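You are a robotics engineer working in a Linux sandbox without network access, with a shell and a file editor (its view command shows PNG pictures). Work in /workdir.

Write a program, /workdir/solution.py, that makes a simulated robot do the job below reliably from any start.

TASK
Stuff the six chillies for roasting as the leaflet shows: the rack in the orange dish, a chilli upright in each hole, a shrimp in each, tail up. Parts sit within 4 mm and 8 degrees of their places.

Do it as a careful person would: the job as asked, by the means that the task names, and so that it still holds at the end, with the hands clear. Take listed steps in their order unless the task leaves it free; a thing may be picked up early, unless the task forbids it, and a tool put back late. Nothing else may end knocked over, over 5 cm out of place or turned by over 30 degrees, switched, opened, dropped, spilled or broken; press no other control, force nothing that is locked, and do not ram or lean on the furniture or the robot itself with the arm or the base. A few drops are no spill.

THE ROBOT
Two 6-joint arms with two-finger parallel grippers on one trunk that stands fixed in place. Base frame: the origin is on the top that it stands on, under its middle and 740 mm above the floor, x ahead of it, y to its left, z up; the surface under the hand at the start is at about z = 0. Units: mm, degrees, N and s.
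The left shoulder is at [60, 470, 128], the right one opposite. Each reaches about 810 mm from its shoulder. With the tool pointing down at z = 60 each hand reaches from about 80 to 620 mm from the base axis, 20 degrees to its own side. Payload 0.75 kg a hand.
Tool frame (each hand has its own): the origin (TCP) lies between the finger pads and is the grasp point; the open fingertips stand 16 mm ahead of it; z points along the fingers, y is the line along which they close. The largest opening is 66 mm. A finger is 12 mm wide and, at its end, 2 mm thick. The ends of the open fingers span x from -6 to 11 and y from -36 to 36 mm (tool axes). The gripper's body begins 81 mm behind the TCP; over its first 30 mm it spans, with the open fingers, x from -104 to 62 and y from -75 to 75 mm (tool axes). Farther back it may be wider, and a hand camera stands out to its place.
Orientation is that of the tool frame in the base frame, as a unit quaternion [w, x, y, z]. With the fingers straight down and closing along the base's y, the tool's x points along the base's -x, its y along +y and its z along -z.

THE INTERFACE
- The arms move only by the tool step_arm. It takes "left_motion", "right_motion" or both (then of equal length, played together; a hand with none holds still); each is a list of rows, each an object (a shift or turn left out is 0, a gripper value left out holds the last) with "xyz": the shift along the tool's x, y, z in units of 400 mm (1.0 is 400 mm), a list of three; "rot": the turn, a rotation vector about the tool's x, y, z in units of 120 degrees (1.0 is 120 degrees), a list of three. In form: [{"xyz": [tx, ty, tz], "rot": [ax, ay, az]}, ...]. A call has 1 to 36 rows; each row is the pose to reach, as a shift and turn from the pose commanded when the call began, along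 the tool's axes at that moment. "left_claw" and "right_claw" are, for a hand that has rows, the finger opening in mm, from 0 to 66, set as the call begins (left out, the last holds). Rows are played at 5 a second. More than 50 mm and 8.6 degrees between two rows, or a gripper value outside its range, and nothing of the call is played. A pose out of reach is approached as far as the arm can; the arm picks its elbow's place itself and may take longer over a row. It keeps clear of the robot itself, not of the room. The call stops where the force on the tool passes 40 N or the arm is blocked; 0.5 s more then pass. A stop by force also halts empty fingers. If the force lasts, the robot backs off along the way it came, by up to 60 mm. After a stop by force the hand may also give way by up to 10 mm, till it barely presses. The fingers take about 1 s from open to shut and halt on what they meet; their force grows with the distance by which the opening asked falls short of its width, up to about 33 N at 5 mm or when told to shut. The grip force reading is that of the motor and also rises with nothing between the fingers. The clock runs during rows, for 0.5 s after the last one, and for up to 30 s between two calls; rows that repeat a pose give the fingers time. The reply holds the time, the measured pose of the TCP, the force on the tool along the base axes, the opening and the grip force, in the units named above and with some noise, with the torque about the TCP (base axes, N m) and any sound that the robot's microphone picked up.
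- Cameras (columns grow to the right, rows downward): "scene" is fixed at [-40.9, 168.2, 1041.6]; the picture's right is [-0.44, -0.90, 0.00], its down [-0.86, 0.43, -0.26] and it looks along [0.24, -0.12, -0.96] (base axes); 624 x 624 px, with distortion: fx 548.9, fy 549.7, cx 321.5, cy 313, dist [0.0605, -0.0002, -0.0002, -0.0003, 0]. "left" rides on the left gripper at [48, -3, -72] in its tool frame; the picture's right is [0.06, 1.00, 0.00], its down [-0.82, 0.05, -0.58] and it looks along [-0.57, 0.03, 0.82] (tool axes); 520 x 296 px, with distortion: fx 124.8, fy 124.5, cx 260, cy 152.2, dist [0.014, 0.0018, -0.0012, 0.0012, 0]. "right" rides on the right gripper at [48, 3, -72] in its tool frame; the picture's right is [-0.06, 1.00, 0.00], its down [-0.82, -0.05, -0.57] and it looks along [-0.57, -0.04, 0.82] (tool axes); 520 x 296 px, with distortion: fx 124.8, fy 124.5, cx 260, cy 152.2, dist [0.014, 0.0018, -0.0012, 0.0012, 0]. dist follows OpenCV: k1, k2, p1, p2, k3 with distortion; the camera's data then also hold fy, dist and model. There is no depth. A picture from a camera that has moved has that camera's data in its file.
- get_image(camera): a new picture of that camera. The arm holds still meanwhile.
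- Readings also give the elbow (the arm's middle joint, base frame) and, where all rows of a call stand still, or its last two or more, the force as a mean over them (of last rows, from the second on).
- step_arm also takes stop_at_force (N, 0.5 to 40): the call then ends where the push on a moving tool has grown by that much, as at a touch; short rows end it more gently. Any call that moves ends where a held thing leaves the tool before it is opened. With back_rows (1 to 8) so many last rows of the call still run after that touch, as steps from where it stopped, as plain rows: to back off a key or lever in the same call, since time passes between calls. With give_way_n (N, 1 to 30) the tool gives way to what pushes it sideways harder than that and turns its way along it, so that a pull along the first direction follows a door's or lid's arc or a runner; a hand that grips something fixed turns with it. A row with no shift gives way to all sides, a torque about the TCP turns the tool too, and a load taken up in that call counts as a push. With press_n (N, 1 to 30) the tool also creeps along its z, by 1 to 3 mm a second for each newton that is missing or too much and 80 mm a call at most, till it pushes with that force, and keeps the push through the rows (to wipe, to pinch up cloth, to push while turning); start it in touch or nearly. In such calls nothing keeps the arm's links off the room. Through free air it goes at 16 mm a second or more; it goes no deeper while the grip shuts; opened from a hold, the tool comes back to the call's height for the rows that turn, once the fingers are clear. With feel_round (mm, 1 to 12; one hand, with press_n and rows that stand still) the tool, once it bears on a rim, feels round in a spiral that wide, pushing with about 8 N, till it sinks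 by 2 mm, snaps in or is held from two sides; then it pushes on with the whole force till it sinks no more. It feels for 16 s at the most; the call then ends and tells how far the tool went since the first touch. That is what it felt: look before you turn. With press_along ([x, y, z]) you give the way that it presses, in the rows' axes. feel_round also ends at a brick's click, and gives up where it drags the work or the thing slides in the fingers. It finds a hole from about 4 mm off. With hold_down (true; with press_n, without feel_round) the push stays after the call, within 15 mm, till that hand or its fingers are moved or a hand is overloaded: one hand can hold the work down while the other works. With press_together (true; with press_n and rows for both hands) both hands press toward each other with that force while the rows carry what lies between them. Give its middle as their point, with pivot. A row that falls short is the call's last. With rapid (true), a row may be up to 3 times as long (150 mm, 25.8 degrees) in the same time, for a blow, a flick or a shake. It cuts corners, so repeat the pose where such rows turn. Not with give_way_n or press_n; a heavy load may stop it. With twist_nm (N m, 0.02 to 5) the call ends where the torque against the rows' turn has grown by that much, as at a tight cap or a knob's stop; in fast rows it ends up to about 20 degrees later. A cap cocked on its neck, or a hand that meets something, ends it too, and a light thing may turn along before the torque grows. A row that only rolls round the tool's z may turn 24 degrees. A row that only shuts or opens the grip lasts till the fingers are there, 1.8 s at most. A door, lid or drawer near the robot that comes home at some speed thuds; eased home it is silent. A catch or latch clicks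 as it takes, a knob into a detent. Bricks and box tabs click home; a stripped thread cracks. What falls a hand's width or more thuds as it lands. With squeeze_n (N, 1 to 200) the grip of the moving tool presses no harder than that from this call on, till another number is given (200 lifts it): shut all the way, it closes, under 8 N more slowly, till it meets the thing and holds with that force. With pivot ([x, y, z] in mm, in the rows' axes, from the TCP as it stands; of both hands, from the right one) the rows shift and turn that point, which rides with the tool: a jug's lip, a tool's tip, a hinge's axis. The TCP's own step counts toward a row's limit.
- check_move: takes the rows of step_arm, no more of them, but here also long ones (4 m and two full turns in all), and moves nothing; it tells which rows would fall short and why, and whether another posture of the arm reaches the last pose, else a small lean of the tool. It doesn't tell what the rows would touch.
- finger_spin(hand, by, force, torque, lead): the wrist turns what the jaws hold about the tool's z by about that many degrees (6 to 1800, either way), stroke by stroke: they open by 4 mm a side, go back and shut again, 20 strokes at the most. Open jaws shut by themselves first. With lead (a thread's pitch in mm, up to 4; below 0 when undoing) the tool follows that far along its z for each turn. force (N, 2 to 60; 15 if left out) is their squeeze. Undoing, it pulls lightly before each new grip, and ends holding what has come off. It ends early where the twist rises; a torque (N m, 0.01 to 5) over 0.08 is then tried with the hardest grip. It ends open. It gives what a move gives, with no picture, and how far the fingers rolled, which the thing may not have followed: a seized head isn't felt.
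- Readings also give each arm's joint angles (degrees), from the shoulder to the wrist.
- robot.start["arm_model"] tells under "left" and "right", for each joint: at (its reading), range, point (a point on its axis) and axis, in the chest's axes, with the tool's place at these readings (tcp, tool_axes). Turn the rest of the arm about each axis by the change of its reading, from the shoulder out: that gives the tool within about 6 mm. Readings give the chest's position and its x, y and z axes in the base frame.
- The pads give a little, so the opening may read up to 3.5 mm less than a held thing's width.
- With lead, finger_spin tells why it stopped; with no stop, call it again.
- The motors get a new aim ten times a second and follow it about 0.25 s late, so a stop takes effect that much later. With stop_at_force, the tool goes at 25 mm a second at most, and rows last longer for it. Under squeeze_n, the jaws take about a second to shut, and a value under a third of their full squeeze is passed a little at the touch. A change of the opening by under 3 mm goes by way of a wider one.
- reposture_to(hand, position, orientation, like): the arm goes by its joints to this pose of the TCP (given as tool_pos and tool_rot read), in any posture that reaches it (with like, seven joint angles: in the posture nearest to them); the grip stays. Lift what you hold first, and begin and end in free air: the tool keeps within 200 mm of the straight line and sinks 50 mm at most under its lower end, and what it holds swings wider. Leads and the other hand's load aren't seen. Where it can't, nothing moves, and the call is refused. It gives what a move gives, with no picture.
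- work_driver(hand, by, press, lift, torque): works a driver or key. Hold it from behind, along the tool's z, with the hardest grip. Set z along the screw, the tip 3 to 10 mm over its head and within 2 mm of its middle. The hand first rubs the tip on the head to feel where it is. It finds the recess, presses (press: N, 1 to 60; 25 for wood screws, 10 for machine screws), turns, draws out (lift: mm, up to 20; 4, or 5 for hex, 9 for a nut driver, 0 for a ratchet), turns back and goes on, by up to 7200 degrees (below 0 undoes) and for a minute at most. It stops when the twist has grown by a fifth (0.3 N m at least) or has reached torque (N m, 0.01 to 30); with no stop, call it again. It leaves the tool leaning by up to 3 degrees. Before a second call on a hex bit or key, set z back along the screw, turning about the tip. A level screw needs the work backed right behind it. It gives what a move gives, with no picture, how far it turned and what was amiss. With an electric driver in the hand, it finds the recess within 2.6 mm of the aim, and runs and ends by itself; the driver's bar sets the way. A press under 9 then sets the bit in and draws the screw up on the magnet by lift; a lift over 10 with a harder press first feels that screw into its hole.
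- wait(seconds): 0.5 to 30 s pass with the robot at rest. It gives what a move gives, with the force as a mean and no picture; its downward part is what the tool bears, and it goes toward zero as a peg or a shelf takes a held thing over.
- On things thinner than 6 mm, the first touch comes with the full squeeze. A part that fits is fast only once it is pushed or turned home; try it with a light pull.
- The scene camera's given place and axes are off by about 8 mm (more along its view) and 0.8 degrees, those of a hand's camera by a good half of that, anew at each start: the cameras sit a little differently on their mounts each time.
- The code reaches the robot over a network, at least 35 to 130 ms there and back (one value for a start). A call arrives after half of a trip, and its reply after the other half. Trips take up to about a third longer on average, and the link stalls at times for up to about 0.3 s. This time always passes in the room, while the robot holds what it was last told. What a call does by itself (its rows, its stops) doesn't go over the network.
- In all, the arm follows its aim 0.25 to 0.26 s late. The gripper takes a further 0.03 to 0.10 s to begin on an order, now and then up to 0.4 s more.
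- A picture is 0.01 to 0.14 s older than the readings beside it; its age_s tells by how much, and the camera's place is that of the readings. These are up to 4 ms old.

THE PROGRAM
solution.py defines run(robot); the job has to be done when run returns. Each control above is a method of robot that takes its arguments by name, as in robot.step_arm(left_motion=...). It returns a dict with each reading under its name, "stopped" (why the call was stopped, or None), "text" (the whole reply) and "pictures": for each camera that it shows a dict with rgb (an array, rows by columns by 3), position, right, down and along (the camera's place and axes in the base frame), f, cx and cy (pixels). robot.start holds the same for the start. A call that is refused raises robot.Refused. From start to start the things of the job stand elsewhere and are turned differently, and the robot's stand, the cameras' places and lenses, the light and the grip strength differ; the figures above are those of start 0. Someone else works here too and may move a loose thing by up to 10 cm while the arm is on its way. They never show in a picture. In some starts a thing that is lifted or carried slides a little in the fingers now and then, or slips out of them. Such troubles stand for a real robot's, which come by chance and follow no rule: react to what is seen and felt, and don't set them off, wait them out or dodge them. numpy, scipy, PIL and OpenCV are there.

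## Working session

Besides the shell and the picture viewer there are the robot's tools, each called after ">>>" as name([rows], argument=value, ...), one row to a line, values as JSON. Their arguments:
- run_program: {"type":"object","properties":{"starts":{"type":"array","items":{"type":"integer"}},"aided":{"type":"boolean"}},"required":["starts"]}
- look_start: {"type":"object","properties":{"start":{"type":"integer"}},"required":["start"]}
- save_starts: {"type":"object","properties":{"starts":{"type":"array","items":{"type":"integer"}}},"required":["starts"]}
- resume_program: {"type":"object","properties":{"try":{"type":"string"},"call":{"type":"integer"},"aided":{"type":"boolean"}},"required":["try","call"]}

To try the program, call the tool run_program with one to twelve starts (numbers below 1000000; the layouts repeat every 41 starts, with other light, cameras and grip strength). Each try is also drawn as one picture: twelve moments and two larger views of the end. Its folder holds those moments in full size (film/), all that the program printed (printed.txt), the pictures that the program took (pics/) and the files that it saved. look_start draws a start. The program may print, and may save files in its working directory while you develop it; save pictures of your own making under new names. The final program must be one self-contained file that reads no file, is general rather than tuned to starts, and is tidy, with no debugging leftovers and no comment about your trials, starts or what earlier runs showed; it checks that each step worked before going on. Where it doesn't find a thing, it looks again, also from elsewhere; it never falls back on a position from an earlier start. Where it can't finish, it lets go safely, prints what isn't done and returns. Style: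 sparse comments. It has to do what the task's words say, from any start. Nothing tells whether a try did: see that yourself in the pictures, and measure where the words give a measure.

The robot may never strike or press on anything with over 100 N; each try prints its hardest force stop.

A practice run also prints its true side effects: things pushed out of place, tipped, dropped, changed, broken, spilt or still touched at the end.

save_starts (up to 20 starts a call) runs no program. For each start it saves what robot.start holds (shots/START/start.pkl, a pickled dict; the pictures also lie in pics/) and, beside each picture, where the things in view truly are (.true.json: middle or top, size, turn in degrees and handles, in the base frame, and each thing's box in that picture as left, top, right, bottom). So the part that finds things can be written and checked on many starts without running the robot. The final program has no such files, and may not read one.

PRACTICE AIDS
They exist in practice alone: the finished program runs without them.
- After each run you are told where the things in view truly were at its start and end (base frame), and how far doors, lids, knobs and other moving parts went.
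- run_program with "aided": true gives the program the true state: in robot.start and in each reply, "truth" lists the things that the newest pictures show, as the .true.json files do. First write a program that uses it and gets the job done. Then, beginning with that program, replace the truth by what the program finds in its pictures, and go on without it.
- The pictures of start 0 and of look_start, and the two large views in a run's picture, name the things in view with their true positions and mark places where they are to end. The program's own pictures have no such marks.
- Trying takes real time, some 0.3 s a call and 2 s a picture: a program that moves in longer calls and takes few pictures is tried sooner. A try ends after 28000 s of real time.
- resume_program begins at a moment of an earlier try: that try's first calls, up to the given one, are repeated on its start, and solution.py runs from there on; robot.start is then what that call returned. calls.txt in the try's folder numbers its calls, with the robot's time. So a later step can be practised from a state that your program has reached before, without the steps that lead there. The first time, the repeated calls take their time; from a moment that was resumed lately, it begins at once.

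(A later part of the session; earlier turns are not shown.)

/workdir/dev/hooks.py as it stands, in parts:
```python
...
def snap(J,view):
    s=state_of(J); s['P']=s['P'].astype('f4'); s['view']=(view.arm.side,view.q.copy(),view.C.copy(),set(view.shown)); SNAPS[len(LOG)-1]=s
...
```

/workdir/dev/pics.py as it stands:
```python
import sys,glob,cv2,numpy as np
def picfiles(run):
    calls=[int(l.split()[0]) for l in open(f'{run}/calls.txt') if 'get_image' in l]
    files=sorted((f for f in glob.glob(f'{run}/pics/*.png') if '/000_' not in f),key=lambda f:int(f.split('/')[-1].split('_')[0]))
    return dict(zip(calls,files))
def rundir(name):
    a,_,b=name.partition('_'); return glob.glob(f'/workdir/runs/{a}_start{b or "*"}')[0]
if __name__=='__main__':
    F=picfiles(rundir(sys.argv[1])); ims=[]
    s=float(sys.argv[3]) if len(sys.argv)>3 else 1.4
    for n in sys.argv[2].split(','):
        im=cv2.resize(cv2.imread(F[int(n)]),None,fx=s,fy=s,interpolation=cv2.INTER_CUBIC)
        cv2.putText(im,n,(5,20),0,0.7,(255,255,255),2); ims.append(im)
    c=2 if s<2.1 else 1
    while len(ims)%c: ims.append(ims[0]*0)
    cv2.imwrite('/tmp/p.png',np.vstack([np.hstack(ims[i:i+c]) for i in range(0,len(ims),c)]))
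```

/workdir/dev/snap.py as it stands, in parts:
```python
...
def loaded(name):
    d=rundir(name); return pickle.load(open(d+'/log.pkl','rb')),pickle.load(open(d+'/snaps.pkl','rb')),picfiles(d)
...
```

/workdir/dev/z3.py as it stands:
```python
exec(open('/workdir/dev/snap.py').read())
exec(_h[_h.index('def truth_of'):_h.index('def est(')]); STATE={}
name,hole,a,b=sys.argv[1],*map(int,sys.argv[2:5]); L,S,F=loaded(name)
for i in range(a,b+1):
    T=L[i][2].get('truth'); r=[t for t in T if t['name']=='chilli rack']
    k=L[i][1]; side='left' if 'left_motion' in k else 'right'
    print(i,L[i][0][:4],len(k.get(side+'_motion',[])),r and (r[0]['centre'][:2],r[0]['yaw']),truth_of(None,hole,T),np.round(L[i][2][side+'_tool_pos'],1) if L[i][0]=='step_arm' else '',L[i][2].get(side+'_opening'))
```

```bash
cd /workdir; export OMP_NUM_THREADS=1; cat > dev/z6b.py <<'EOF'
exec(open('/workdir/dev/snap.py').read())
name=sys.argv[1]; L,S,F=loaded(name); ims=[]
for c in map(int,sys.argv[2:]):
    im=cv2.imread(F[c])[60:260,160:360]; ims.append(cv2.resize(im,None,fx=2.2,fy=2.2,interpolation=cv2.INTER_CUBIC))
cv2.imwrite('/tmp/v.png',np.hstack(ims))
EOF
python3 dev/z6b.py 031_4 600 610 637; python3 dev/z3.py 031_4 3 588 602 | cut -c1-130; sed -n '/^ 588 .*nestle 3/,/^ 603/p' runs/031_start4/trace.txt | cut -c1-170
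```

```text
588 get_ 0 ([259.0, 23.0], -101.0)  C t2 z40 | S t15 spin148 out-35.3 sd2.2 z73  None
589 step 22 ([259.0, 23.0], -101.0)  C t2 z40 | S t15 spin148 out-35.3 sd2.2 z73 [ 302.7 -466.   219.1] 66.1
590 step 14 ([259.0, 23.0], -101.0)  C t2 z40 | S t15 spin148 out-35.3 sd2.2 z73 [247.5  84.4 148.4] 65.8
591 get_ 0 ([259.0, 23.0], -101.0)  C t2 z40 | S t15 spin148 out-35.3 sd2.2 z73  None
592 step 2 ([259.0, 23.0], -101.0)  C t2 z40 | S t15 spin148 out-35.3 sd2.2 z73 [248.2  83.2 148.8] 31.8
593 step 4 ([259.0, 23.0], -101.0)  C t2 z40 | S t15 spin148 out-35.3 sd2.2 z73 [249.8  87.3 118.7] 31.8
594 step 5 ([259.0, 23.0], -101.0)  C t2 z40 | S t15 spin148 out-35.3 sd2.2 z73 [249.8  86.9  97.4] 31.8
595 step 7 ([259.0, 23.0], -101.0)  C t0 z40 | S t10 spin148 out-38.3 sd6.7 z70 [249.   86.8  95.6] 13.3
596 step 4 ([259.0, 23.0], -101.0)  C t4 z40 | S t14 spin149 out-40.0 sd10.5 z69 [251.9  74.4  97.7] 13.3
597 step 36 ([259.0, 23.0], -101.0)  C t4 z40 | S t5 spin8 out1.3 sd2.2 z73 [236.9  82.   99.4] 13.3
598 step 2 ([259.0, 23.0], -101.0)  C t4 z40 | S t5 spin5 out0.6 sd1.0 z73 [237.9  82.2  99.8] 13.3
599 step 2 ([259.0, 23.0], -101.0)  C t4 z40 | S t5 spin4 out1.5 sd1.2 z72 [236.7  82.5  98.6] 13.3
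600 get_ 0 ([259.0, 23.0], -101.0)  C t4 z40 | S t5 spin4 out2.5 sd1.4 z72  None
601 step 5 ([259.0, 23.0], -101.0)  C t2 z40 | S t5 spin5 out-1.4 sd0.7 z74 [243.4  84.1  98.9] 13.3
602 get_ 0 ([259.0, 23.0], -101.0)  C t2 z40 | S t5 spin5 out-1.4 sd0.7 z74  None
 588  1011s   nestle 3
 588  1011s    regrip <shrimp 3 [255.1  76.2  73.1]> _
 588  1011s     plan_regrip Plan(-11,left,<shrimp 3 [255.1  76.2  73.1]>) 1.0s
 588  1011s     close_on left <shrimp 3 [253.7  74.9  73.6]> @[ 8.9 -0.  60. ] _ _
 589  1018s      travel right [ -1. -23. 115.   2.  87.   1.] 0.1s
 590  1021s      travel left [ 60.   6. 100.  10.  61.   9.] 0.0s
 591  1021s      look left [246.5  86.4 149.8] ra[-2.5 -0.7  0.1] sh[-0.6 -1.4 -0.4]  0.0s
 592  1023s      grip 32 -> 31.8
 593  1024s      reach [248.   88.8 118.9] miss [0.9 0.5 1.3] F [ 0.  -0.2  0.8] o 31.8
 594  1026s      reach [248.   88.8  98.9] miss [ 0.9  0.2 -0. ] F [ 0.2 -0.5  1.6] o 31.8
 595  1029s      grip 0 15 -> 13.3
 596  1030s    reach [250.2  76.6  99.9] miss [ 1.   0.  -0.4] F [-1.1  2.8 -1.8] o 13.3
 599  1040s    reach [235.8  84.4 101.2] miss [-0.1  0.4 -0.8] F [ 2.  -3.2 -0.4] o 13.3
 600  1040s     look left [235.5  84.7 100.5] ch[-3.4 -0.9  0.1] ra[-2.6 -0.7  0.1]  0.0s
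 600  1040s    #mouth 3 R-3,0,1  C t4 z40 | S t5 spin4 out2.5 sd1.4 z72 || [-2.8  1.6] back [-3.  -0.4 70.6] cam-1 True
 601  1042s    reach [242.   86.3 101.2] miss [ 0.1 -0.2 -0.2] F [-2.3  2.3 -0.6] o 13.3
 602  1042s     look left [241.9  86.  101.1] ra[-2.7 -0.7  0.2]  0.0s
 602  1042s    #mouth 3 R-3,0,1  C t2 z40 | S t5 spin5 out-1.4 sd0.7 z74 || [-0.9 -0.1] back [-6.6 -1.4 70.7] cam-1 True
 604  1043s     look left [243.3  84.7 101.1] ra[-2.7 -0.8  0.2]  0.0s
 604  1043s    #mouth 3 R-3,0,1  C t4 z40 | S t5 spin5 out-3.6 sd1.3 z74 || [-2.7  1.2] back [-8.3 -0.3 70.7] cam-1 True
 606  1044s     look left [243.9  85.7 101.5] ra[-2.7 -0.8  0.2]  0.0s
 606  1044s    #mouth 3 R-3,0,1  C t4 z40 | S t5 spin5 out-4.4 sd0.1 z74 || [-2.7  0.9] back [-8.9 -1.6 71.1] cam-1 True
 608  1045s     look left [244.   85.7 101.4] ra[-2.7 -0.8  0.2]  0.0s
 608  1045s    #mouth 3 R-3,0,1  C t4 z40 | S t5 spin5 out-4.4 sd0.1 z74 || [-2.8  0.5] back [-9.  -1.7 71.1] cam-1 True
 610  1047s     look left [244.3  85.4 100.6] ra[-2.7 -0.8  0.2]  0.0s
 610  1047s    #mouth 3 R-3,0,1  C t4 z40 | S t5 spin5 out-4.4 sd0.1 z74 || [-3.1  0.6] back [-9.4 -1.5 70.3] cam-1 True
 612  1048s     look left [245.2  84.5 100.5] ra[-2.7 -0.8  0.2]  0.0s
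 612  1048s    #mouth 3 R-3,0,1  C t5 z40 | S t5 spin5 out-5.5 sd0.9 z74 || [-4.   0.8] back [-10.6  -0.8  70.2] cam-1 True
 613  1050s    reach [234.3  84.3  99.4] miss [-0.2 -0.1 -0.3] F [ 1.5 -3.4 -1.6] o 13.2
 614  1051s    reach [234.3  84.3  97. ] miss [-0.2 -0.5  0.6] F [ 1.7 -2.6  0.3] o 13.2
 614  1051s    release left 3 0
 615  1052s     grip 30 -> 30.4
 615  1052s     withdraw left
 616  1054s    inspect 3
 616  1054s     confirm left rack
 617  1056s     grip 66 -> 65.9
 618  1059s     travel left [ 52.   3. 103.  26.  63. -75.] 0.0s
 619  1059s     look left [247.8 102.5 161.4] ra[-2.3 -0.9  0.2] sh[-0.6 -1.4 -0.3]  0.0s
 620  1064s     travel left [ 77.   5. 104. -28.  59.  72.] 0.1s
 621  1064s     look left [231.4  85.1 144.6] ra[-2.3 -0.9  0.2] sh[-0.6 -1.4 -0.3]  0.0s
 621  1064s   fits n61,q0.79,2mm,6d n63,q0.76,1mm,1d n62,q0.76,1mm,1d n63,q0.75,3mm,7d n63,q0.76,1mm,1d n62,q0.77,1mm,1d n99,q0.74,3mm,11d n95,q0.79,1mm,1d n95,q0.79,0mm,
 621  1064s   #insp 3 R-3,0,1  C t2 z40 | S t7 spin4 out5.1 sd4.0 z68 || C[-2.3  2.1] S[-5.7  3.8  2.9] c[ 5.1  3.7 -1.2] r1.6 h[ 3.  -0.6  0.3]
 621  1064s   stands chilli [238.6  83.3  40. ] err [-1.4 -1.7 -0. ] tilt 3.1/2 yaw 169/-29.0 posture [-2.3  2.1  0. ] [ 0.6  0.6 -0. ]
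 621  1064s   stands shrimp [215.5  84.2  68.3] err [-2.5 -0.8  0.3] tilt 6.8/7 yaw 172/173.0 posture [-5.7  3.8  2.9] [ 5.1  3.7 -1.2]
 621  1064s  crooked 3 shrimp True [-5.7  3.8  2.9] [ 5.1  3.7 -1.2]
 621  1064s  nestle 3
 621  1064s   regrip <shrimp 3 [215.5  84.2  68.3]> _
 621  1064s    plan_regrip Plan(-2,left,<shrimp 3 [215.5  84.2  68.3]>) 1.4s
 621  1064s    close_on left <shrimp 3 [215.7  85.2  68.3]> @[ 1.1  0.  60. ] _ _
 622  1067s     travel left [69. 15. 87. -6. 79. 61.] 0.0s
 623  1067s     look left [230.9  81.2 145.8] ch[-3.4 -0.8  0.1] ra[-2.1 -1.   0.2]  0.0s
 624  1069s     grip 32 -> 32.0
 625  1070s     reach [230.3  81.1 117.4] miss [ 1.1  0.2 -0.6] F [ 0.1 -0.5  0.5] o 32.0
 626  1072s     reach [230.3  81.1  97.4] miss [ 0.9  0.4 -0.5] F [ 0.3 -0.4  0.7] o 32.0
 627  1075s     grip 0 15 -> 13.7
 628  1076s   reach [243.6  82.6  99.9] miss [-0.5 -0.1  0.2] F [-2.   2.7 -0.6] o 13.7
 630  1078s   reach [243.7  82.5  99.9] miss [0.3 0.  0.2] F [-1.2  2.1 -0.8] o 13.7
 631  1078s    look left [244.3  82.4 100. ] ra[-2.2 -1.   0.2]  0.0s
 631  1078s   #mouth 3 R-3,0,1  C t0 z40 | S t3 spin1 out-3.4 sd0.3 z76 || [ 0.8 -0.7] back [-4.  -0.1 71.5] cam+1 True
 632  1080s   reach [249.9  80.7  99. ] miss [-0.7 -0.1 -1.2] F [-0.4  2.8 -0.7] o 13.7
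 633  1080s    look left [249.2  80.6  97.8] ra[-2.2 -1.   0.2]  0.0s
 633  1080s   #mouth 3 R-3,0,1  C t1 z40 | S t10 spin1 out-6.7 sd1.7 z76 || [-0.6 -0.4] back [-6.3  0.6 69.6] cam+1 True
 635  1081s    look left [250.9  80.   97.7] ra[-2.2 -1.   0.2]  0.0s
 635  1081s   #mouth 3 R-3,0,1  C t3 z40 | S t10 spin1 out-8.7 sd1.3 z76 || [-2.6  0.6] back [-8.2  0.9 69.5] cam+1 True
 637  1082s    look left [251.6  80.4  97.5] ra[-2.2 -1.   0.2]  0.0s
 637  1082s   #mouth 3 R-3,0,1  C t6 z40 | S t10 spin1 out-9.6 sd1.1 z76 || [-4.2  0. ] back [-8.9  0.3 69.3] cam+1 True
 638  1084s   reach [242.7  83.2  98. ] miss [ 0.7 -0.4  0.6] F [ 1.2 -3.1  0.1] o 13.7
 641  1087s   reach [242.7  83.2  95.6] miss [-0.7 -0.2 -0.8] F [-1.  -1.6  4.9] o 13.7
 641  1087s   release left 3 0
 642  1090s    grip 30 -> 29.9
 642  1090s    withdraw left
 643  1091s  fill shrimp 3
 643  1091s    inspect 3
 643  1091s     confirm left rack
 644  1093s     grip 66 -> 65.8
 645  1097s     travel left [ 52.   3. 103.  26.  63. -75.] 0.0s
 646  1097s     look left [246.7 102.6 160.3] ra[-2.  -1.   0.1] sh[-0.6 -1.4 -0.3]  0.0s
 647  1102s     travel left [ 77.   5. 104. -28.  59.  72.] 0.1s
 648  1102s     look left [231.1  85.3 144. ] ra[-2.  -1.   0.2] sh[-0.6 -1.4 -0.3]  0.0s
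 648  1102s   fits n67,q0.82,1mm,3d n67,q0.82,2mm,1d n66,q0.82,1mm,1d n99,q0.87,3mm,2d n98,q0.86,1mm,1d n97,q0.86,0mm,0d
 648  1102s   #insp 3 R-3,0,1  C t3 z40 | S t3 spin1 out0.6 sd1.0 z71 || C[-0.3 -2.3] S[-0.7 -4.   0.2] c[0.9 1.1 2.1] r-1.7 h[3.5 0.6 0.8]
 648  1102s   stands chilli [239.6  83.3  40. ] err [-1.4 -1.7 -0. ] tilt 2.4/3 yaw 169/-29.0 posture [-0.3 -2.3 -0. ] [-0.7  0.1 -0. ]
 648  1102s   stands shrimp [220.5  85.9  71.6] err [-2.5 -1.1  0.6] tilt 4.1/3 yaw 169/170.0 posture [-0.7 -4.   0.2] [0.9 1.1 2.1]
 648  1102s  crooked 3 shrimp False [-0.7 -4.   0.2] [0.9 1.1 2.1]
 648  1102s fill chilli 4
 648  1102s set_right 4 0.00
 648  1102s  fill shrimp 4
 648  1102s   fetch shrimp 4
 648  1102s    search shrimp
 648  1102s    plan_fetch Plan(-44,right,<shrimp None [ 413.7 -360.    16.3]>) 0.6s
 648  1102s    close_on right <shrimp None [ 413.7 -360.    16.3]> @[ 1.  -9.5 46.7] _ _
 649  1107s     travel left [  0. -23. 114.  -1.  88.  -1.] 0.1s
 650  1111s     travel right [ -1.  11. 113.  37.  59.  75.] 0.0s
 651  1111s     look right [ 434.7 -374.8   74.7] sh[-0.7 -1.4 -0.3]  0.0s
 651  1111s     review shrimp 6 [ 412.6 -359.    16.3] err [-1.4 -1.   0.3] tilt 91.9/92 yaw -175/-175.0 n79,q0.95,2mm,2d 0.0s
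 652  1112s     grip 36 -> 35.9
 653  1114s     reach [ 430.9 -372.4   45.4] miss [ 0.6 -0.2 -0.6] F [ 0.4 -0.3  1.4] o 35.9
 654  1115s     reach [ 430.9 -372.4   25.4] miss [-0.4 -0.   0.3] F [ 0.3 -1.   1.4] o 35.9
 655  1118s     grip 0 12 -> 16.4
 656  1120s    reach [ 431.2 -372.9   72.7] miss [1.  0.3 0.4] F [ 0.3  0.  -2. ] o 16.4
 657  1120s    look right [ 432.6 -372.7   73.2] sh[-0.8 -1.4 -0.4]  0.0s
 657  1120s    held True [ 414.6 -359.9   65.5] err [-2.4 -1.9  1.5] tilt 92.9/92 yaw -173/-171.0 n30,q1.00,2mm,2d n30,q1.00,3mm,4d
 657  1120s   deliver right 4
 657  1120s    confirm right rack
 657  1120s    best_stop Stop(score=np.float64(-32.646194557676154), hole=4, spin=130, drop=15)
 657  1120s    stand right 4 130 15
 658  1126s     travel right [ 87.  16. 108. -82.  44. 126.] 0.2s
 659  1126s     look right [222.6  20.  138.5] ra[-2.1 -0.9  0.2]  0.0s
 659  1126s     held True [237.5  10.7 122.9] err [-1.5 -0.3 -0.1] tilt 2.7/1 yaw -60/-61.0 n30,q0.97,0mm,0d n30,q0.77,1mm,1d
 662  1130s     reach [223.6  20.5 132.3] miss [-0.  -0.1  1.1] F [-0.1  1.4 -0.9] o 16.4
 663  1131s     reach [223.6  20.5 113.3] miss [ 0.3 -0.6 -0.2] F [0.1 0.5 1.2] o 16.4
 664  1132s     reach [223.6  20.5  99.3] miss [ 0.1 -0.3  0.4] F [-0.9  0.7  0.8] o 16.4
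 664  1132s     release right 4 130
 665  1134s      grip 28 -> 28.1
 665  1134s      withdraw right
 666  1136s    inspect 4
 666  1136s     confirm right rack
 667  1137s     grip 66 -> 66.0
 668  1140s     travel right [ 80.  23.  78. -24.  65.  69.] 0.0s
 669  1140s     look right [222.1  25.1 144.3] ra[-1.9 -1.1  0. ] sh  0.0s
 670  1144s     travel right [ 62.  23.  78.  27.  65. -65.] 0.0s
 671  1144s     look right [232.3  20.9 143.6] ch[-3.4 -0.8  0.1] ra[-1.9 -1.1  0.1]  0.0s
 671  1144s   fits n77,q0.83,1mm,2d n77,q0.83,0mm,0d n77,q0.82,0mm,0d n96,q0.29,3mm,7d n100,q0.27,2mm,2d n101,q0.30,1mm,1d n106,q0.84,5mm,17d n106,q0.82,0mm,0d n106,q0.82
 671  1144s   #insp 4 R-3,0,1  C t2 z40 | S t16 spin137 out-36.4 sd8.2 z71 || C[ 1.6 -2.4] S[  0.6 -20.3 134.4] c[-36.6   8.3   2.2] r-17.2 h[-2.3  4.4  1.4]
 671  1144s   stands chilli [229.   27.6  40. ] err [-3.  -0.4 -0. ] tilt 2.9/2 yaw 169/-40.0 posture [ 1.6 -2.4  0. ] [-0.7 -0.5 -0. ]
 671  1144s   stands shrimp [245.3  15.7  71.7] err [-1.7 -1.3  0.7] tilt 15.9/16 yaw -55/-54.0 posture [  0.6 -20.3 134.4] [-36.6   8.3   2.2]
 671  1144s   nestle 4
 671  1144s    regrip <shrimp 4 [245.3  15.7  71.7]> _
 671  1144s     plan_regrip Plan(-10,left,<shrimp 4 [245.3  15.7  71.7]>) 1.2s
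 671  1144s     close_on left <shrimp 4 [243.7  14.6  72.1]> @[ 8.9 -0.  60. ] _ _
 672  1150s      travel right [ -1. -23. 115.   2.  87.   2.] 0.1s
 673  1154s      travel left [64. 19. 81. 10. 72.  5.] 0.1s
 674  1154s      look left [239.8  27.9 146.2] ra[-2.  -1.   0.1] sh[-0.9 -1.4 -0.4]  0.0s
 675  1156s      grip 32 -> 31.5
 676  1157s      reach [241.   27.7 118.4] miss [-0.8  0.7 -1.7] F [0.1 1.1 0.8] o 31.5
 677  1159s      reach [241.   27.7  98.4] miss [-0.4 -0.2 -1.1] F [-0.6  0.3  0.9] o 31.5
 678  1162s      grip 0 15 -> 13.9
 679  1163s    reach [238.6  19.7  98.9] miss [-0.1  1.3 -0. ] F [-0.7  2.9 -1. ] o 13.9
 681  1172s    reach [225.9  28.  100.2] miss [ 0.9  0.6 -0.9] F [-0.3 -1.1 -0.7] o 13.3
 682  1172s     look left [226.7  28.5  99.3]  0.0s
 682  1172s    #mouth 4 R-3,0,1  C t1 z40 | S t4 spin0 out-3.1 sd-0.6 z74 || [-1.   0.6] back [-4.  -0.7 70.5] cam-1 False
 683  1174s    reach [232.5  27.5 100.2] miss [ 0.2 -0.6  0.2] F [-0.4  2.1 -0.1] o 13.3
 684  1174s     look left [232.6  26.8 100.4] ra[-2.  -1.   0.1]  0.1s
 684  1174s    #mouth 4 R-3,0,1  C t1 z40 | S t10 spin0 out-7.4 sd0.6 z77 || [-1.7  1. ] back [-7.2  0.3 71. ] cam-1 True
 686  1175s     look left [232.7  26.6  99.9] ra[-2.  -1.1  0.1]  0.1s
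 686  1175s    #mouth 4 R-3,0,1  C t1 z40 | S t10 spin0 out-7.4 sd0.6 z76 || [-1.8  0.8] back [-7.3  0.3 70.5] cam-1 True
 688  1176s     look left [233.8  27.3  99.7] ra[-2.  -1.1  0. ]  0.1s
 688  1176s    #mouth 4 R-3,0,1  C t5 z40 | S t10 spin0 out-8.2 sd-0.6 z76 || [-3.3 -0.5] back [-8.3 -0.6 70.4] cam-1 True
 690  1177s     look left [232.9  25.2  99.6] ra[-2.  -1.1  0. ]  0.0s
 690  1177s    #mouth 4 R-3,0,1  C t5 z40 | S t10 spin1 out-7.6 sd1.6 z76 || [-3.3  0.5] back [-7.8  1.8 70.3] cam-1 True
 692  1178s     look left [232.7  26.3  99.6]  0.1s
 692  1178s    #mouth 4 R-3,0,1  C t5 z40 | S t10 spin1 out-7.4 sd0.6 z76 || [-3.5  0.8] back [-7.3  0.6 70.2] cam-1 False
 694  1180s     look left [233.6  28.1  99.5] ra[-2.  -1.1  0. ]  0.1s
 694  1180s    #mouth 4 R-3,0,1  C t5 z40 | S t10 spin0 out-8.0 sd-1.6 z76 || [-3.4 -0.6] back [-7.9 -1.5 70.1] cam-1 True
 696  1182s    reach [224.2  29.1  98.2] miss [ 0.  -0.1  0.1] F [ 0.7 -4.5  0.1] o 13.3
 698  1184s    reach [224.2  29.1  95.8] miss [-0.1 -0.1  0.4] F [ 0.6 -3.6  2. ] o 13.3
 698  1184s    release left 4 0
 699  1186s     grip 30 -> 29.9
 699  1186s     withdraw left
 700  1188s    inspect 4
 700  1188s     confirm left rack
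 701  1189s     grip 66 -> 65.7
 702  1193s     travel left [ 57.  12.  92.  26.  64. -72.] 0.0s
 703  1193s     look left [239.1  44.7 160.1] ra[-2.  -0.9  0. ] sh[-0.9 -1.4 -0.4]  0.0s
 704  1197s     travel left [ 80.  14.  92. -27.  62.  69.] 0.0s
 705  1197s     look left [221.6  28.9 144. ] ra[-2.1 -1.   0.2] sh[-0.9 -1.4 -0.3]  0.0s
 705  1197s   fits n69,q0.83,1mm,0d n69,q0.84,1mm,1d n69,q0.84,0mm,0d n98,q0.89,2mm,1d n98,q0.90,0mm,1d n98,q0.88,0mm,0d
 705  1197s   #insp 4 R-3,0,1  C t4 z40 | S t4 spin0 out-1.7 sd-2.4 z71 || C[ 1.8 -3.8] S[ 0.7 -4.1  0.7] c[-1.7 -2.2  1.5] r-0.3 h[ 1.  -1.9  0.3]
 705  1197s   stands chilli [229.   27.6  40. ] err [-2.  -1.4 -0. ] tilt 4.2/4 yaw 169/-40.0 posture [ 1.8 -3.8  0. ] [-1.1 -0.5 -0. ]
 705  1197s   stands shrimp [212.8  32.7  71. ] err [-2.2 -1.3  0. ] tilt 4.1/4 yaw 170/169.0 posture [ 0.7 -4.1  0.7] [-1.7 -2.2  1.5]
 705  1197s  crooked 4 shrimp True [ 0.7 -4.1  0.7] [-1.7 -2.2  1.5]
 705  1197s  nestle 4
 705  1197s   regrip <shrimp 4 [212.8  32.7  71. ]> _
 705  1197s    plan_regrip Plan(-2,left,<shrimp 4 [212.8  32.7  71. ]>) 1.9s
 705  1197s    close_on left <shrimp 4 [212.7  32.1  71. ]> @[ 1.1  0.  60. ] _ _
 706  1201s     travel left [68. 26. 70.  3. 86. 56.] 0.0s
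 707  1201s     look left [232.6  28.5 144.9] ra[-2.2 -1.   0.2] sh[-0.9 -1.4 -0.3]  0.0s
< truncated lines 193-701 >
...  0.9] F [-0.6 -0.1  4. ] o 13.4
1014  1707s   release left 3 0
1015  1709s    grip 30 -> 30.4
1015  1709s    withdraw left
1016  1711s  fill shrimp 3
1016  1711s    inspect 3
1016  1711s     confirm left rack
1017  1712s     grip 66 -> 66.0
1018  1716s     travel left [ 51.   3. 103.  26.  63. -75.] 0.0s
1019  1716s     look left [251.2 104.  161.1] ra[-1.1 -1.   0.7] sh[-0.2 -1.6 -0.2]  0.0s
1020  1720s     travel left [ 77.   5. 104. -28.  59.  72.] 0.1s
1021  1720s     look left [236.   87.1 143.4] ra[-1.3 -1.   0.6] sh[-0.2 -1.6 -0.2]  0.0s
1021  1720s   fits n66,q0.85,1mm,4d n66,q0.86,1mm,1d n63,q0.85,1mm,1d n92,q0.77,3mm,6d n91,q0.81,1mm,2d n93,q0.82,1mm,1d
1021  1720s   #insp 3 R0,1,0  C t3 z40 | S t1 spin0 out3.1 sd-0.8 z70 || C[ 0.4 -1.1] S[-1.4 -1.1 -1.4] c[ 3.  -1.9  1. ] r0.0 h[ 3.7 -2.2  0.6]
1021  1720s   stands chilli [243.7  84.7  40. ] err [-0.3 -1.3 -0. ] tilt 1.2/3 yaw 169/-30.0 posture [ 0.4 -1.1 -0. ] [-0.3 -0.1 -0. ]
1021  1720s   stands shrimp [223.3  90.6  70.5] err [-1.7 -0.4  0.5] tilt 1.7/1 yaw 167/168.0 posture [-1.4 -1.1 -1.4] [ 3.  -1.9  1. ]
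1021  1720s  crooked 3 shrimp True [-1.4 -1.1 -1.4] [ 3.  -1.9  1. ]
1021  1720s  nestle 3
1021  1720s   regrip <shrimp 3 [223.3  90.6  70.5]> _
1021  1720s    plan_regrip Plan(-4,left,<shrimp 3 [223.3  90.6  70.5]>) 0.9s
1021  1720s    close_on left <shrimp 3 [223.2  90.4  70.5]> @[ 8.9 -0.  60. ] _ _
1022  1728s     travel left [  66.   14.   87.   -1.   80. -128.] 0.1s
1023  1728s     look left [231.9  88.3 147.7] ch[-3.4 -0.9  0.1] ra[-1.3 -1.   0.7]  0.0s
1024  1729s     grip 32 -> 32.4
1025  1731s     reach [232.4  87.4 118.3] miss [-0.6 -0.1 -0. ] F [ 0.4 -0.3  1.3] o 32.4
1026  1732s     reach [232.4  87.4  98.3] miss [-0.5 -0.1  0.2] F [-0.7 -0.7  1. ] o 32.4
1027  1735s     grip 0 15 -> 13.7
1028  1736s   reach [239.3  85.7 100.4] miss [ 0.   0.6 -0.6] F [-1.4  2.4  0. ] o 13.7
1030  1738s   reach [239.2  85.5 100.4] miss [-0.4  0.7  0. ] F [ 1.2 -3.  -1.1] o 13.7
1031  1738s    look left [238.8  86.  100.4] ch[-3.4 -0.9  0.1] ra[-1.4 -1.   0.7]  0.0s
1031  1738s   #mouth 3 R0,1,0  C t1 z40 | S t5 spin2 out-2.4 sd1.1 z76 || [0.8 0.3] back [-2.8 -0.6 71.4] cam-1 True
1032  1740s   reach [245.7  84.3 100.6] miss [ 0.6 -0.3 -0.1] F [-1.8  2.9 -0.6] o 13.7
1033  1740s    look left [246.2  84.  100.4] ch[-3.4 -0.9  0.1] ra[-1.4 -1.1  0.7]  0.0s
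1033  1740s   #mouth 3 R0,1,0  C t4 z40 | S t11 spin2 out-7.5 sd1.0 z77 || [-3.2  0.2] back [-7.7  0.2 70.7] cam-1 True
1035  1741s    look left [246.9  84.4 100.6] ch[-3.4 -0.9  0.1] ra[-1.5 -1.1  0.7]  0.0s
1035  1741s   #mouth 3 R0,1,0  C t5 z40 | S t11 spin2 out-8.5 sd0.8 z77 || [-3.8  0.1] back [-8.4 -0.4 70.9] cam-1 True
1036  1743s   reach [237.   85.9  98.5] miss [ 0.2 -1.  -0.1] F [ 1.1 -2.7  0.1] o 13.7
1037  1744s   reach [237.   85.9  96.1] miss [ 0.7 -0.3  0.4] F [-0.2 -0.5  0.6] o 13.7
1037  1744s   release left 3 0
1038  1746s    grip 30 -> 29.6
1038  1746s    withdraw left
1039  1748s  fill shrimp 3
1039  1748s    inspect 3
1039  1748s     confirm left rack
1040  1749s     grip 66 -> 65.9
1041  1752s     travel left [ 51.   3. 103.  26.  63. -75.] 0.0s
1042  1752s     look left [252.1 103.5 160.7] ra[-1.4 -1.3  0.8] sh[-0.2 -1.6 -0.2]  0.0s
1043  1757s     travel left [ 77.   6. 104. -28.  59.  72.] 0.1s
1044  1757s     look left [236.2  86.2 144.6] ra[-1.5 -1.1  0.7] sh[-0.2 -1.6 -0.2]  0.0s
1044  1757s   fits n69,q0.80,1mm,1d n70,q0.80,1mm,1d n69,q0.80,1mm,0d n98,q0.77,2mm,1d n98,q0.77,1mm,1d n98,q0.77,0mm,0d n95,q0.81,2mm,3d n95,q0.81,0mm,1d n95,q0.79,0mm,0
1044  1757s   #insp 3 R0,1,0  C t7 z40 | S t6 spin2 out-3.6 sd1.8 z72 || C[-0.1 -5.9] S[-0.3 -8.5  0.2] c[-3.4  1.2  3.3] r-2.5 h[2.2 1.  0.8]
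1044  1757s   stands chilli [244.   84.3  40. ] err [-1.  -1.7 -0. ] tilt 5.9/7 yaw 169/-30.0 posture [-0.1 -5.9 -0. ] [-1.7  0.  -0.1]
1044  1757s   stands shrimp [228.6  86.1  72.8] err [-2.4 -0.9  0.8] tilt 8.5/6 yaw 169/170.0 posture [-0.3 -8.5  0.2] [-3.4  1.2  3.3]
1044  1757s  crooked 3 shrimp True [-0.3 -8.5  0.2] [-3.4  1.2  3.3]
1044  1757s  nestle 3
1044  1757s   regrip <shrimp 3 [228.6  86.1  72.8]> _
1044  1757s    plan_regrip Plan(-3,left,<shrimp 3 [228.6  86.1  72.8]>) 1.1s
1044  1757s    close_on left <shrimp 3 [228.7  86.4  72.8]> @[ 1.1  0.  60. ] _ _
1045  1761s     travel left [61. 19. 81.  6. 85. 48.] 0.0s
1046  1761s     look left [250.3  82.5 146.2] ch[-3.3 -0.8  0.1] ra[-1.6 -1.1  0.7] sh[-0.2 -1.6 -0.2]  0.0s
1047  1762s     grip 32 -> 31.7
1048  1764s     reach [249.1  82.5 118. ] miss [ 0.8  0.8 -1.1] F [ 0.  -0.1  1.3] o 31.7
1049  1765s     reach [249.1  82.5  98. ] miss [ 0.7  0.6 -0.2] F [ 0.8 -0.7  1.1] o 31.7
1050  1768s     grip 0 15 -> 13.3
1051  1769s   reach [247.5  83.5 100.8] miss [-0.4 -0.3 -0.1] F [ 1.4 -3.1 -0.6] o 13.3
1053  1771s   reach [247.5  83.6 100.8] miss [1.1 0.2 0.3] F [-0.4  0.6  0.8] o 13.3
1054  1771s    look left [248.5  83.8 101.1] ra[-1.6 -1.1  0.7]  0.0s
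1054  1771s   #mouth 3 R0,1,0  C t6 z40 | S t3 spin1 out-3.2 sd-0.1 z76 || [-4.6  0. ] back [-4.5 -0.4 71.7] cam+1 True
1055  1772s   reach [246.6  83.9  98.9] miss [ 0.1  0.1 -0.5] F [-1.1  1.4  0. ] o 13.3
1056  1773s   reach [246.6  83.9  96.5] miss [-0.4  0.1  0.1] F [ 0.6 -0.1  2.3] o 13.3
1056  1773s   release left 3 0
1057  1775s    grip 30 -> 29.3
1057  1775s    withdraw left
1058  1777s  fill shrimp 3
1058  1777s    inspect 3
1058  1777s     confirm left rack
1059  1778s     grip 66 -> 65.7
1060  1783s     travel left [ 51.   3. 103.  26.  63. -75.] 0.0s
1061  1783s     look left [251.5 102.5 160.5] ra[-1.3 -1.2  0.7] sh[-0.2 -1.6 -0.2]  0.0s
1062  1788s     travel left [ 77.   5. 104. -28.  59.  72.] 0.1s
1063  1788s     look left [236.2  85.6 145.3] ra[-1.4 -1.   0.7] sh[-0.2 -1.6 -0.2]  0.0s
1063  1788s   fits n69,q0.84,0mm,0d n68,q0.85,1mm,0d n68,q0.83,1mm,0d n92,q0.83,2mm,1d n92,q0.84,0mm,1d n92,q0.84,0mm,0d
1063  1788s   #insp 3 R0,1,0  C t6 z40 | S t6 spin1 out-2.4 sd1.1 z72 || C[-0.1 -6.1] S[-1.2 -7.5 -0.2] c[-2.6  0.7  2.9] r-1.3 h[2.4 0.  0.6]
1063  1788s   stands chilli [244.1  84.4  40. ] err [-0.9 -1.6 -0. ] tilt 6.1/6 yaw 169/-29.0 posture [-0.1 -6.1 -0. ] [-1.7  0.  -0.1]
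1063  1788s   stands shrimp [228.   86.9  72.4] err [-2.  -1.1  0.4] tilt 7.6/6 yaw 169/169.0 posture [-1.2 -7.5 -0.2] [-2.6  0.7  2.9]
1063  1788s fill chilli 4
1063  1788s set_right 4 0.10
1063  1788s  fill shrimp 4
1063  1788s  crooked 4 shrimp True [ 1.8 -5.6  4.8] [-1.6  0.1  2.8]
1063  1788s  fill shrimp 4
1063  1788s    inspect 4
1063  1788s     confirm left rack
1064  1792s     travel left [ 57.  12.  92.  26.  64. -72.] 0.0s
1065  1792s     look left [242.   46.7 160.4] ra[-1.4 -1.   0.7] sh[-0.2 -1.6 -0.2]  0.0s
1066  1797s     travel left [ 79.  14.  93. -27.  62.  69.] 0.0s
1067  1797s     look left [226.1  31.1 144.5] ra[-1.5 -1.   0.7] sh[-0.2 -1.6 -0.2]  0.0s
1067  1797s   fits n59,q0.80,3mm,7d n59,q0.83,2mm,1d n59,q0.85,1mm,1d n97,q0.79,2mm,10d n97,q0.80,1mm,0d n97,q0.80,0mm,0d
1067  1797s   #insp 4 R0,1,0  C t3 z40 | S t8 spin5 out6.2 sd0.1 z68 || C[1.  3.5] S[3.1 4.5 3.7] c[ 6.  -0.1 -1.3] r1.0 h[3.2 0.5 0.4]
1067  1797s   stands chilli [231.6  28.9  40. ] err [-0.4 -1.1 -0. ] tilt 3.6/3 yaw 169/-31.0 posture [ 1.   3.5 -0. ] [ 1.  -0.3 -0. ]
1067  1797s   stands shrimp [208.5  33.4  68.2] err [-1.5 -1.6  0.2] tilt 5.4/8 yaw 173/173.0 posture [3.1 4.5 3.7] [ 6.  -0.1 -1.3]
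1067  1797s  crooked 4 shrimp True [3.1 4.5 3.7] [ 6.  -0.1 -1.3]
1067  1797s  nestle 4
1067  1797s   regrip <shrimp 4 [208.5  33.4  68.2]> _
1067  1797s    plan_regrip Plan(-3,left,<shrimp 4 [208.5  33.4  68.2]>) 1.9s
1067  1797s    close_on left <shrimp 4 [208.4  32.8  68.2]> @[ 8.9 -0.  60. ] _ _
1068  1805s     travel left [  72.   19.   81.   -4.   76. -116.] 0.0s
1069  1805s     look left [214.2  32.9 145.5] ra[-1.5 -1.   0.7] sh[-0.2 -1.6 -0.2]  0.0s
1070  1806s     grip 32 -> 31.2
1071  1808s     reach [215.5  33.  116.8] miss [1.9 0.4 0.5] F [ 0.8 -0.4  0.6] o 31.2
1073  1810s     reach [215.5  33.   96.8] miss [ 0.4  0.4 -0.1] F [-0.3  2.2  0.2] o 31.2
1074  1813s     grip 0 15 -> 13.2
1075  1814s   reach [229.4  28.5 103.7] miss [0.2 1.4 0.9] F [-0.6  2.4 -0.6] o 13.2
1077  1816s   reach [229.5  29.2 103.7] miss [ 0.3 -1.   0. ] F [0.1 1.3 0.8] o 13.2
1078  1816s    look left [229.9  28.3 103.8] ra[-1.5 -1.   0.7]  0.0s
1078  1816s   #mouth 4 R0,1,0  C t3 z40 | S t2 spin0 out-3.3 sd1.1 z76 || [ 0.4 -1. ] back [-3.8  0.9 71.4] cam-1 True
1079  1818s   reach [236.1  26.8 103.7] miss [-1.2  0.2 -0.4] F [-1.6  2.   0. ] o 13.2
1080  1818s    look left [234.8  26.9 103.3] ra[-1.5 -1.   0.7]  0.0s
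1080  1818s   #mouth 4 R0,1,0  C t1 z40 | S t8 spin0 out-6.2 sd0.5 z77 || [-2.  -1.4] back [-5.7  0.7 70.5] cam-1 True
1082  1819s    look left [236.4  25.3 102.6]  0.0s
1082  1819s   #mouth 4 R0,1,0  C t5 z40 | S t8 spin0 out-8.6 sd2.0 z76 || [-4.1  0.8] back [-7.8  2.  69.8] cam-1 False
1083  1821s   reach [227.8  29.1 101.9] miss [-0.6  0.2 -0.1] F [ 1.6 -3.4 -0.2] o 13.2
1084  1822s   reach [227.8  29.1  99.5] miss [-0.8  0.1 -0.8] F [-1.5  1.4  1.5] o 13.2
1084  1822s   release left 4 0
1085  1824s    grip 30 -> 30.5
1085  1824s    withdraw left
1086  1826s  fill shrimp 4
1086  1826s    inspect 4
1086  1826s     confirm left rack
1087  1827s     grip 66 -> 66.1
1088  1830s     travel left [ 57.  12.  92.  26.  64. -72.] 0.0s
1089  1830s     look left [241.5  46.9 161.3] ra[-1.3 -1.4 -0.3] sh[-0.2 -1.7 -0.2]  0.0s
1090  1835s     travel left [ 79.  14.  93. -27.  62.  69.] 0.0s
1091  1835s     look left [223.4  30.8 142.4] ra[-1.3 -1.5 -0.2] sh[-0.2 -1.7 -0.2]  0.0s
1091  1835s   fits n64,q0.85,1mm,0d n63,q0.86,2mm,1d n63,q0.87,1mm,1d n94,q0.74,1mm,5d n95,q0.75,0mm,0d n95,q0.74,0mm,0d n95,q0.75,2mm,5d n95,q0.76,0mm,0d n95,q0.71,0mm,0
1091  1835s   #insp 4 R0,1,1  C t5 z40 | S t5 spin-1 out-1.7 sd-2.4 z72 || C[ 0.2 -5. ] S[ 2.1 -3.4  2.9] c[-1.8 -0.8  2.3] r1.6 h[ 0.8 -0.4  1.3]
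1091  1835s   stands chilli [232.9  28.   40. ] err [-1.1 -2.  -0. ] tilt 5.0/5 yaw 169/-31.0 posture [ 0.2 -5.  -0. ] [-1.4 -0.1 -0.1]
1091  1835s   stands shrimp [216.4  32.   71.8] err [-1.6 -3.  -0.2] tilt 4.0/5 yaw 172/168.0 posture [ 2.1 -3.4  2.9] [-1.8 -0.8  2.3]
1091  1835s  crooked 4 shrimp False [ 2.1 -3.4  2.9] [-1.8 -0.8  2.3]
1091  1835s fill chilli 5
1091  1835s set_right 5 0.10
1091  1835s  fill shrimp 5
1091  1835s  crooked 5 shrimp True [ 3.4 -5.6  0.6] [-1.9 -1.   2.7]
1091  1835s  fill shrimp 5
1091  1835s    inspect 5
1091  1835s     confirm left rack
1092  1840s     travel left [ 62.  21.  79.  25.  68. -69.] 0.0s
1093  1840s     look left [232.9 -10.4 161.2] ra[-1.3 -1.6 -0.2] sh[-0.2 -1.7 -0.2]  0.0s
1094  1844s     travel left [ 82.  23.  79. -26.  65.  66.] 0.0s
1095  1844s     look left [213.9 -25.5 145.4] ra[-1.3 -1.7 -0.2] sh[-0.2 -1.7 -0.2]  0.0s
1095  1844s   fits n65,q0.76,2mm,6d n66,q0.77,2mm,2d n66,q0.81,1mm,1d n98,q0.78,1mm,11d n97,q0.79,0mm,1d n98,q0.79,0mm,0d
1095  1844s   #insp 5 R0,1,1  C t1 z40 | S t10 spin-1 out5.5 sd-2.0 z68 || C[0.6 1.9] S[ 3.   6.4 -1.9] c[ 5.4 -1.8 -1.5] r4.5 h[1.7 0.5 0.8]
1095  1844s   stands chilli [221.  -27.8  40. ] err [-0.  -1.8 -0. ] tilt 2.0/1 yaw 169/-60.0 posture [ 0.6  1.9 -0. ] [ 0.5 -0.2 -0. ]
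1095  1844s   stands shrimp [198.6 -21.6  68. ] err [-1.4 -1.6  0. ] tilt 7.1/10 yaw 167/168.0 posture [ 3.   6.4 -1.9] [ 5.4 -1.8 -1.5]
1095  1844s  crooked 5 shrimp True [ 3.   6.4 -1.9] [ 5.4 -1.8 -1.5]
1095  1844s  nestle 5
1095  1844s   regrip <shrimp 5 [198.6 -21.6  68. ]> _
1095  1844s    plan_regrip Plan(-4,left,<shrimp 5 [198.6 -21.6  68. ]>) 1.6s
1095  1844s    close_on left <shrimp 5 [198.5 -22.1  68. ]> @[ 1.1  0.  60. ] _ _
1096  1848s     travel left [75. 29. 64. -5. 81. 61.] 0.0s
1097  1848s     look left [212.6 -23.1 145.7] ra[-1.2 -1.7 -0.2] sh[-0.2 -1.7 -0.2]  0.0s
1098  1849s     grip 32 -> 31.9
1099  1851s     reach [212.1 -24.2 117.7] miss [-0.6  0.4 -0. ] F [0.6 0.6 1.8] o 31.9
1100  1852s Traceback (most recent call last):
  File "solution.py", line 2528, in run
    try: real_run(Rec(robot))
         ~~~~~~~~^^^^^^^^^^^^
  File "solution.py", line 2366, in run
    left = job.work()
  File "solution.py", line 2355, in work
    self.persist(self.set_right, hole, slack)
    ~~~~~~~~~~~~^^^^^^^^^^^^^^^^^^^^^^^^^^^^^
  File "solution.py", line 2325, in persist
    step(*details)
    ~~~~^^^^^^^^^^
  File "solution.py", line 2413, in g
    try: r=f(self,*a,**k)
           ~^^^^^^^^^^^^^
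  File "solution.py", line 2286, in set_right
    self.nestle(hole) if self.inspected == hole else self.unchecked.add(hole)
    ~~~~~~~~~~~^^^^^^
  File "solution.py", line 2413, in g
    try: r=f(self,*a,**k)
           ~^^^^^^^^^^^^^
  File "solution.py", line 2495, in g
    MARKS[len(LOG)-1]=state_of(J); return f(J,*a)
                                          ~^^^^^^
  File "solution.py", line 2153, in nestle
    arm, (poses, spin) = self.regrip(part, list(self.turns(part)))
                         ~~~~~~~~~~~^^^^^^^^^^^^^^^^^^^^^^^^^^^^^^
  File "solution.py", line 2413, in g
    try: r=f(self,*a,**k)
           ~^^^^^^^^^^^^^
  File "solution.py", line 2107, in regrip
    self.close_on(plan.arm, part, plan.grip, part.kind.top, self.see_rack)
    ~~~~~~~~~~~~~^^^^^^^^^^^^^^^^^^^^^^^^^^^^^^^^^^^^^^^^^^^^^^^^^^^^^^^^^
  File "solution.py", line 2413, in g
    try: r=f(self,*a,**k)
           ~^^^^^^^^^^^^^
  File "solution.py", line 1715, in close_on
    miss = self.reach(arm, part.T @ grip, 7, 1.2, pad(hold.depth))
  File "solution.py", line 2413, in g
    try: r=f(self,*a,**k)
           ~^^^^^^^^^^^^^
  File "solution.py", line 1453, in reach
    self.check(arm, arm.settle(T, within, point))
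                    ~~~~~~~~~~^^^^^^^^^^^^^^^^^^
  File "solution.py", line 339, in settle
    if not (self.adjust(miss, point, 0 if coarse else 2) if rough or coarse else self.creep(miss[:3], point)):
                                                                                 ~~~~~~~~~~^^^^^^^^^^^^^^^^^
  File "solution.py", line 328, in creep
    return self.adjust(np.r_[shift, 0, 0, 0], point, 3, [1, 1, 0, 0.2, 0.2, 1], free=False)
           ~~~~~~~~~~~^^^^^^^^^^^^^^^^^^^^^^^^^^^^^^^^^^^^^^^^^^^^^^^^^^^^^^^^^^^^^^^^^^^^^
  File "solution.py", line 324, in adjust
    return self.follow([self.q + np.linalg.solve(weighted @ J + 0.05 * np.eye(6), weighted @ move)], **options)
           ~~~~~~~~~~~^^^^^^^^^^^^^^^^^^^^^^^^^^^^^^^^^^^^^^^^^^^^^^^^^^^^^^^^^^^^^^^^^^^^^^^^^^^^^^^^^^^^^^^^^
  File "solution.py", line 295, in follow
    if not self.play(poses[i:i + 36], **options):
           ~~~~~~~~~^^^^^^^^^^^^^^^^^^^^^^^^^^^^
  File "solution.py", line 274, in play
    self.take(self.robot.step_arm(**{self.side + "_motion": rows}, **options))
              ~~~~~~~~~~~~~~~~~~~^^^^^^^^^^^^^^^^^^^^^^^^^^^^^^^^^^^^^^^^^^^^
  File "solution.py", line 2386, in f
    if len(LOG)>LIMIT: raise RuntimeError('call limit')
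                       ^^^^^^^^^^^^^^^^^^^^^^^^^^^^^^^^
RuntimeError: call limit
```

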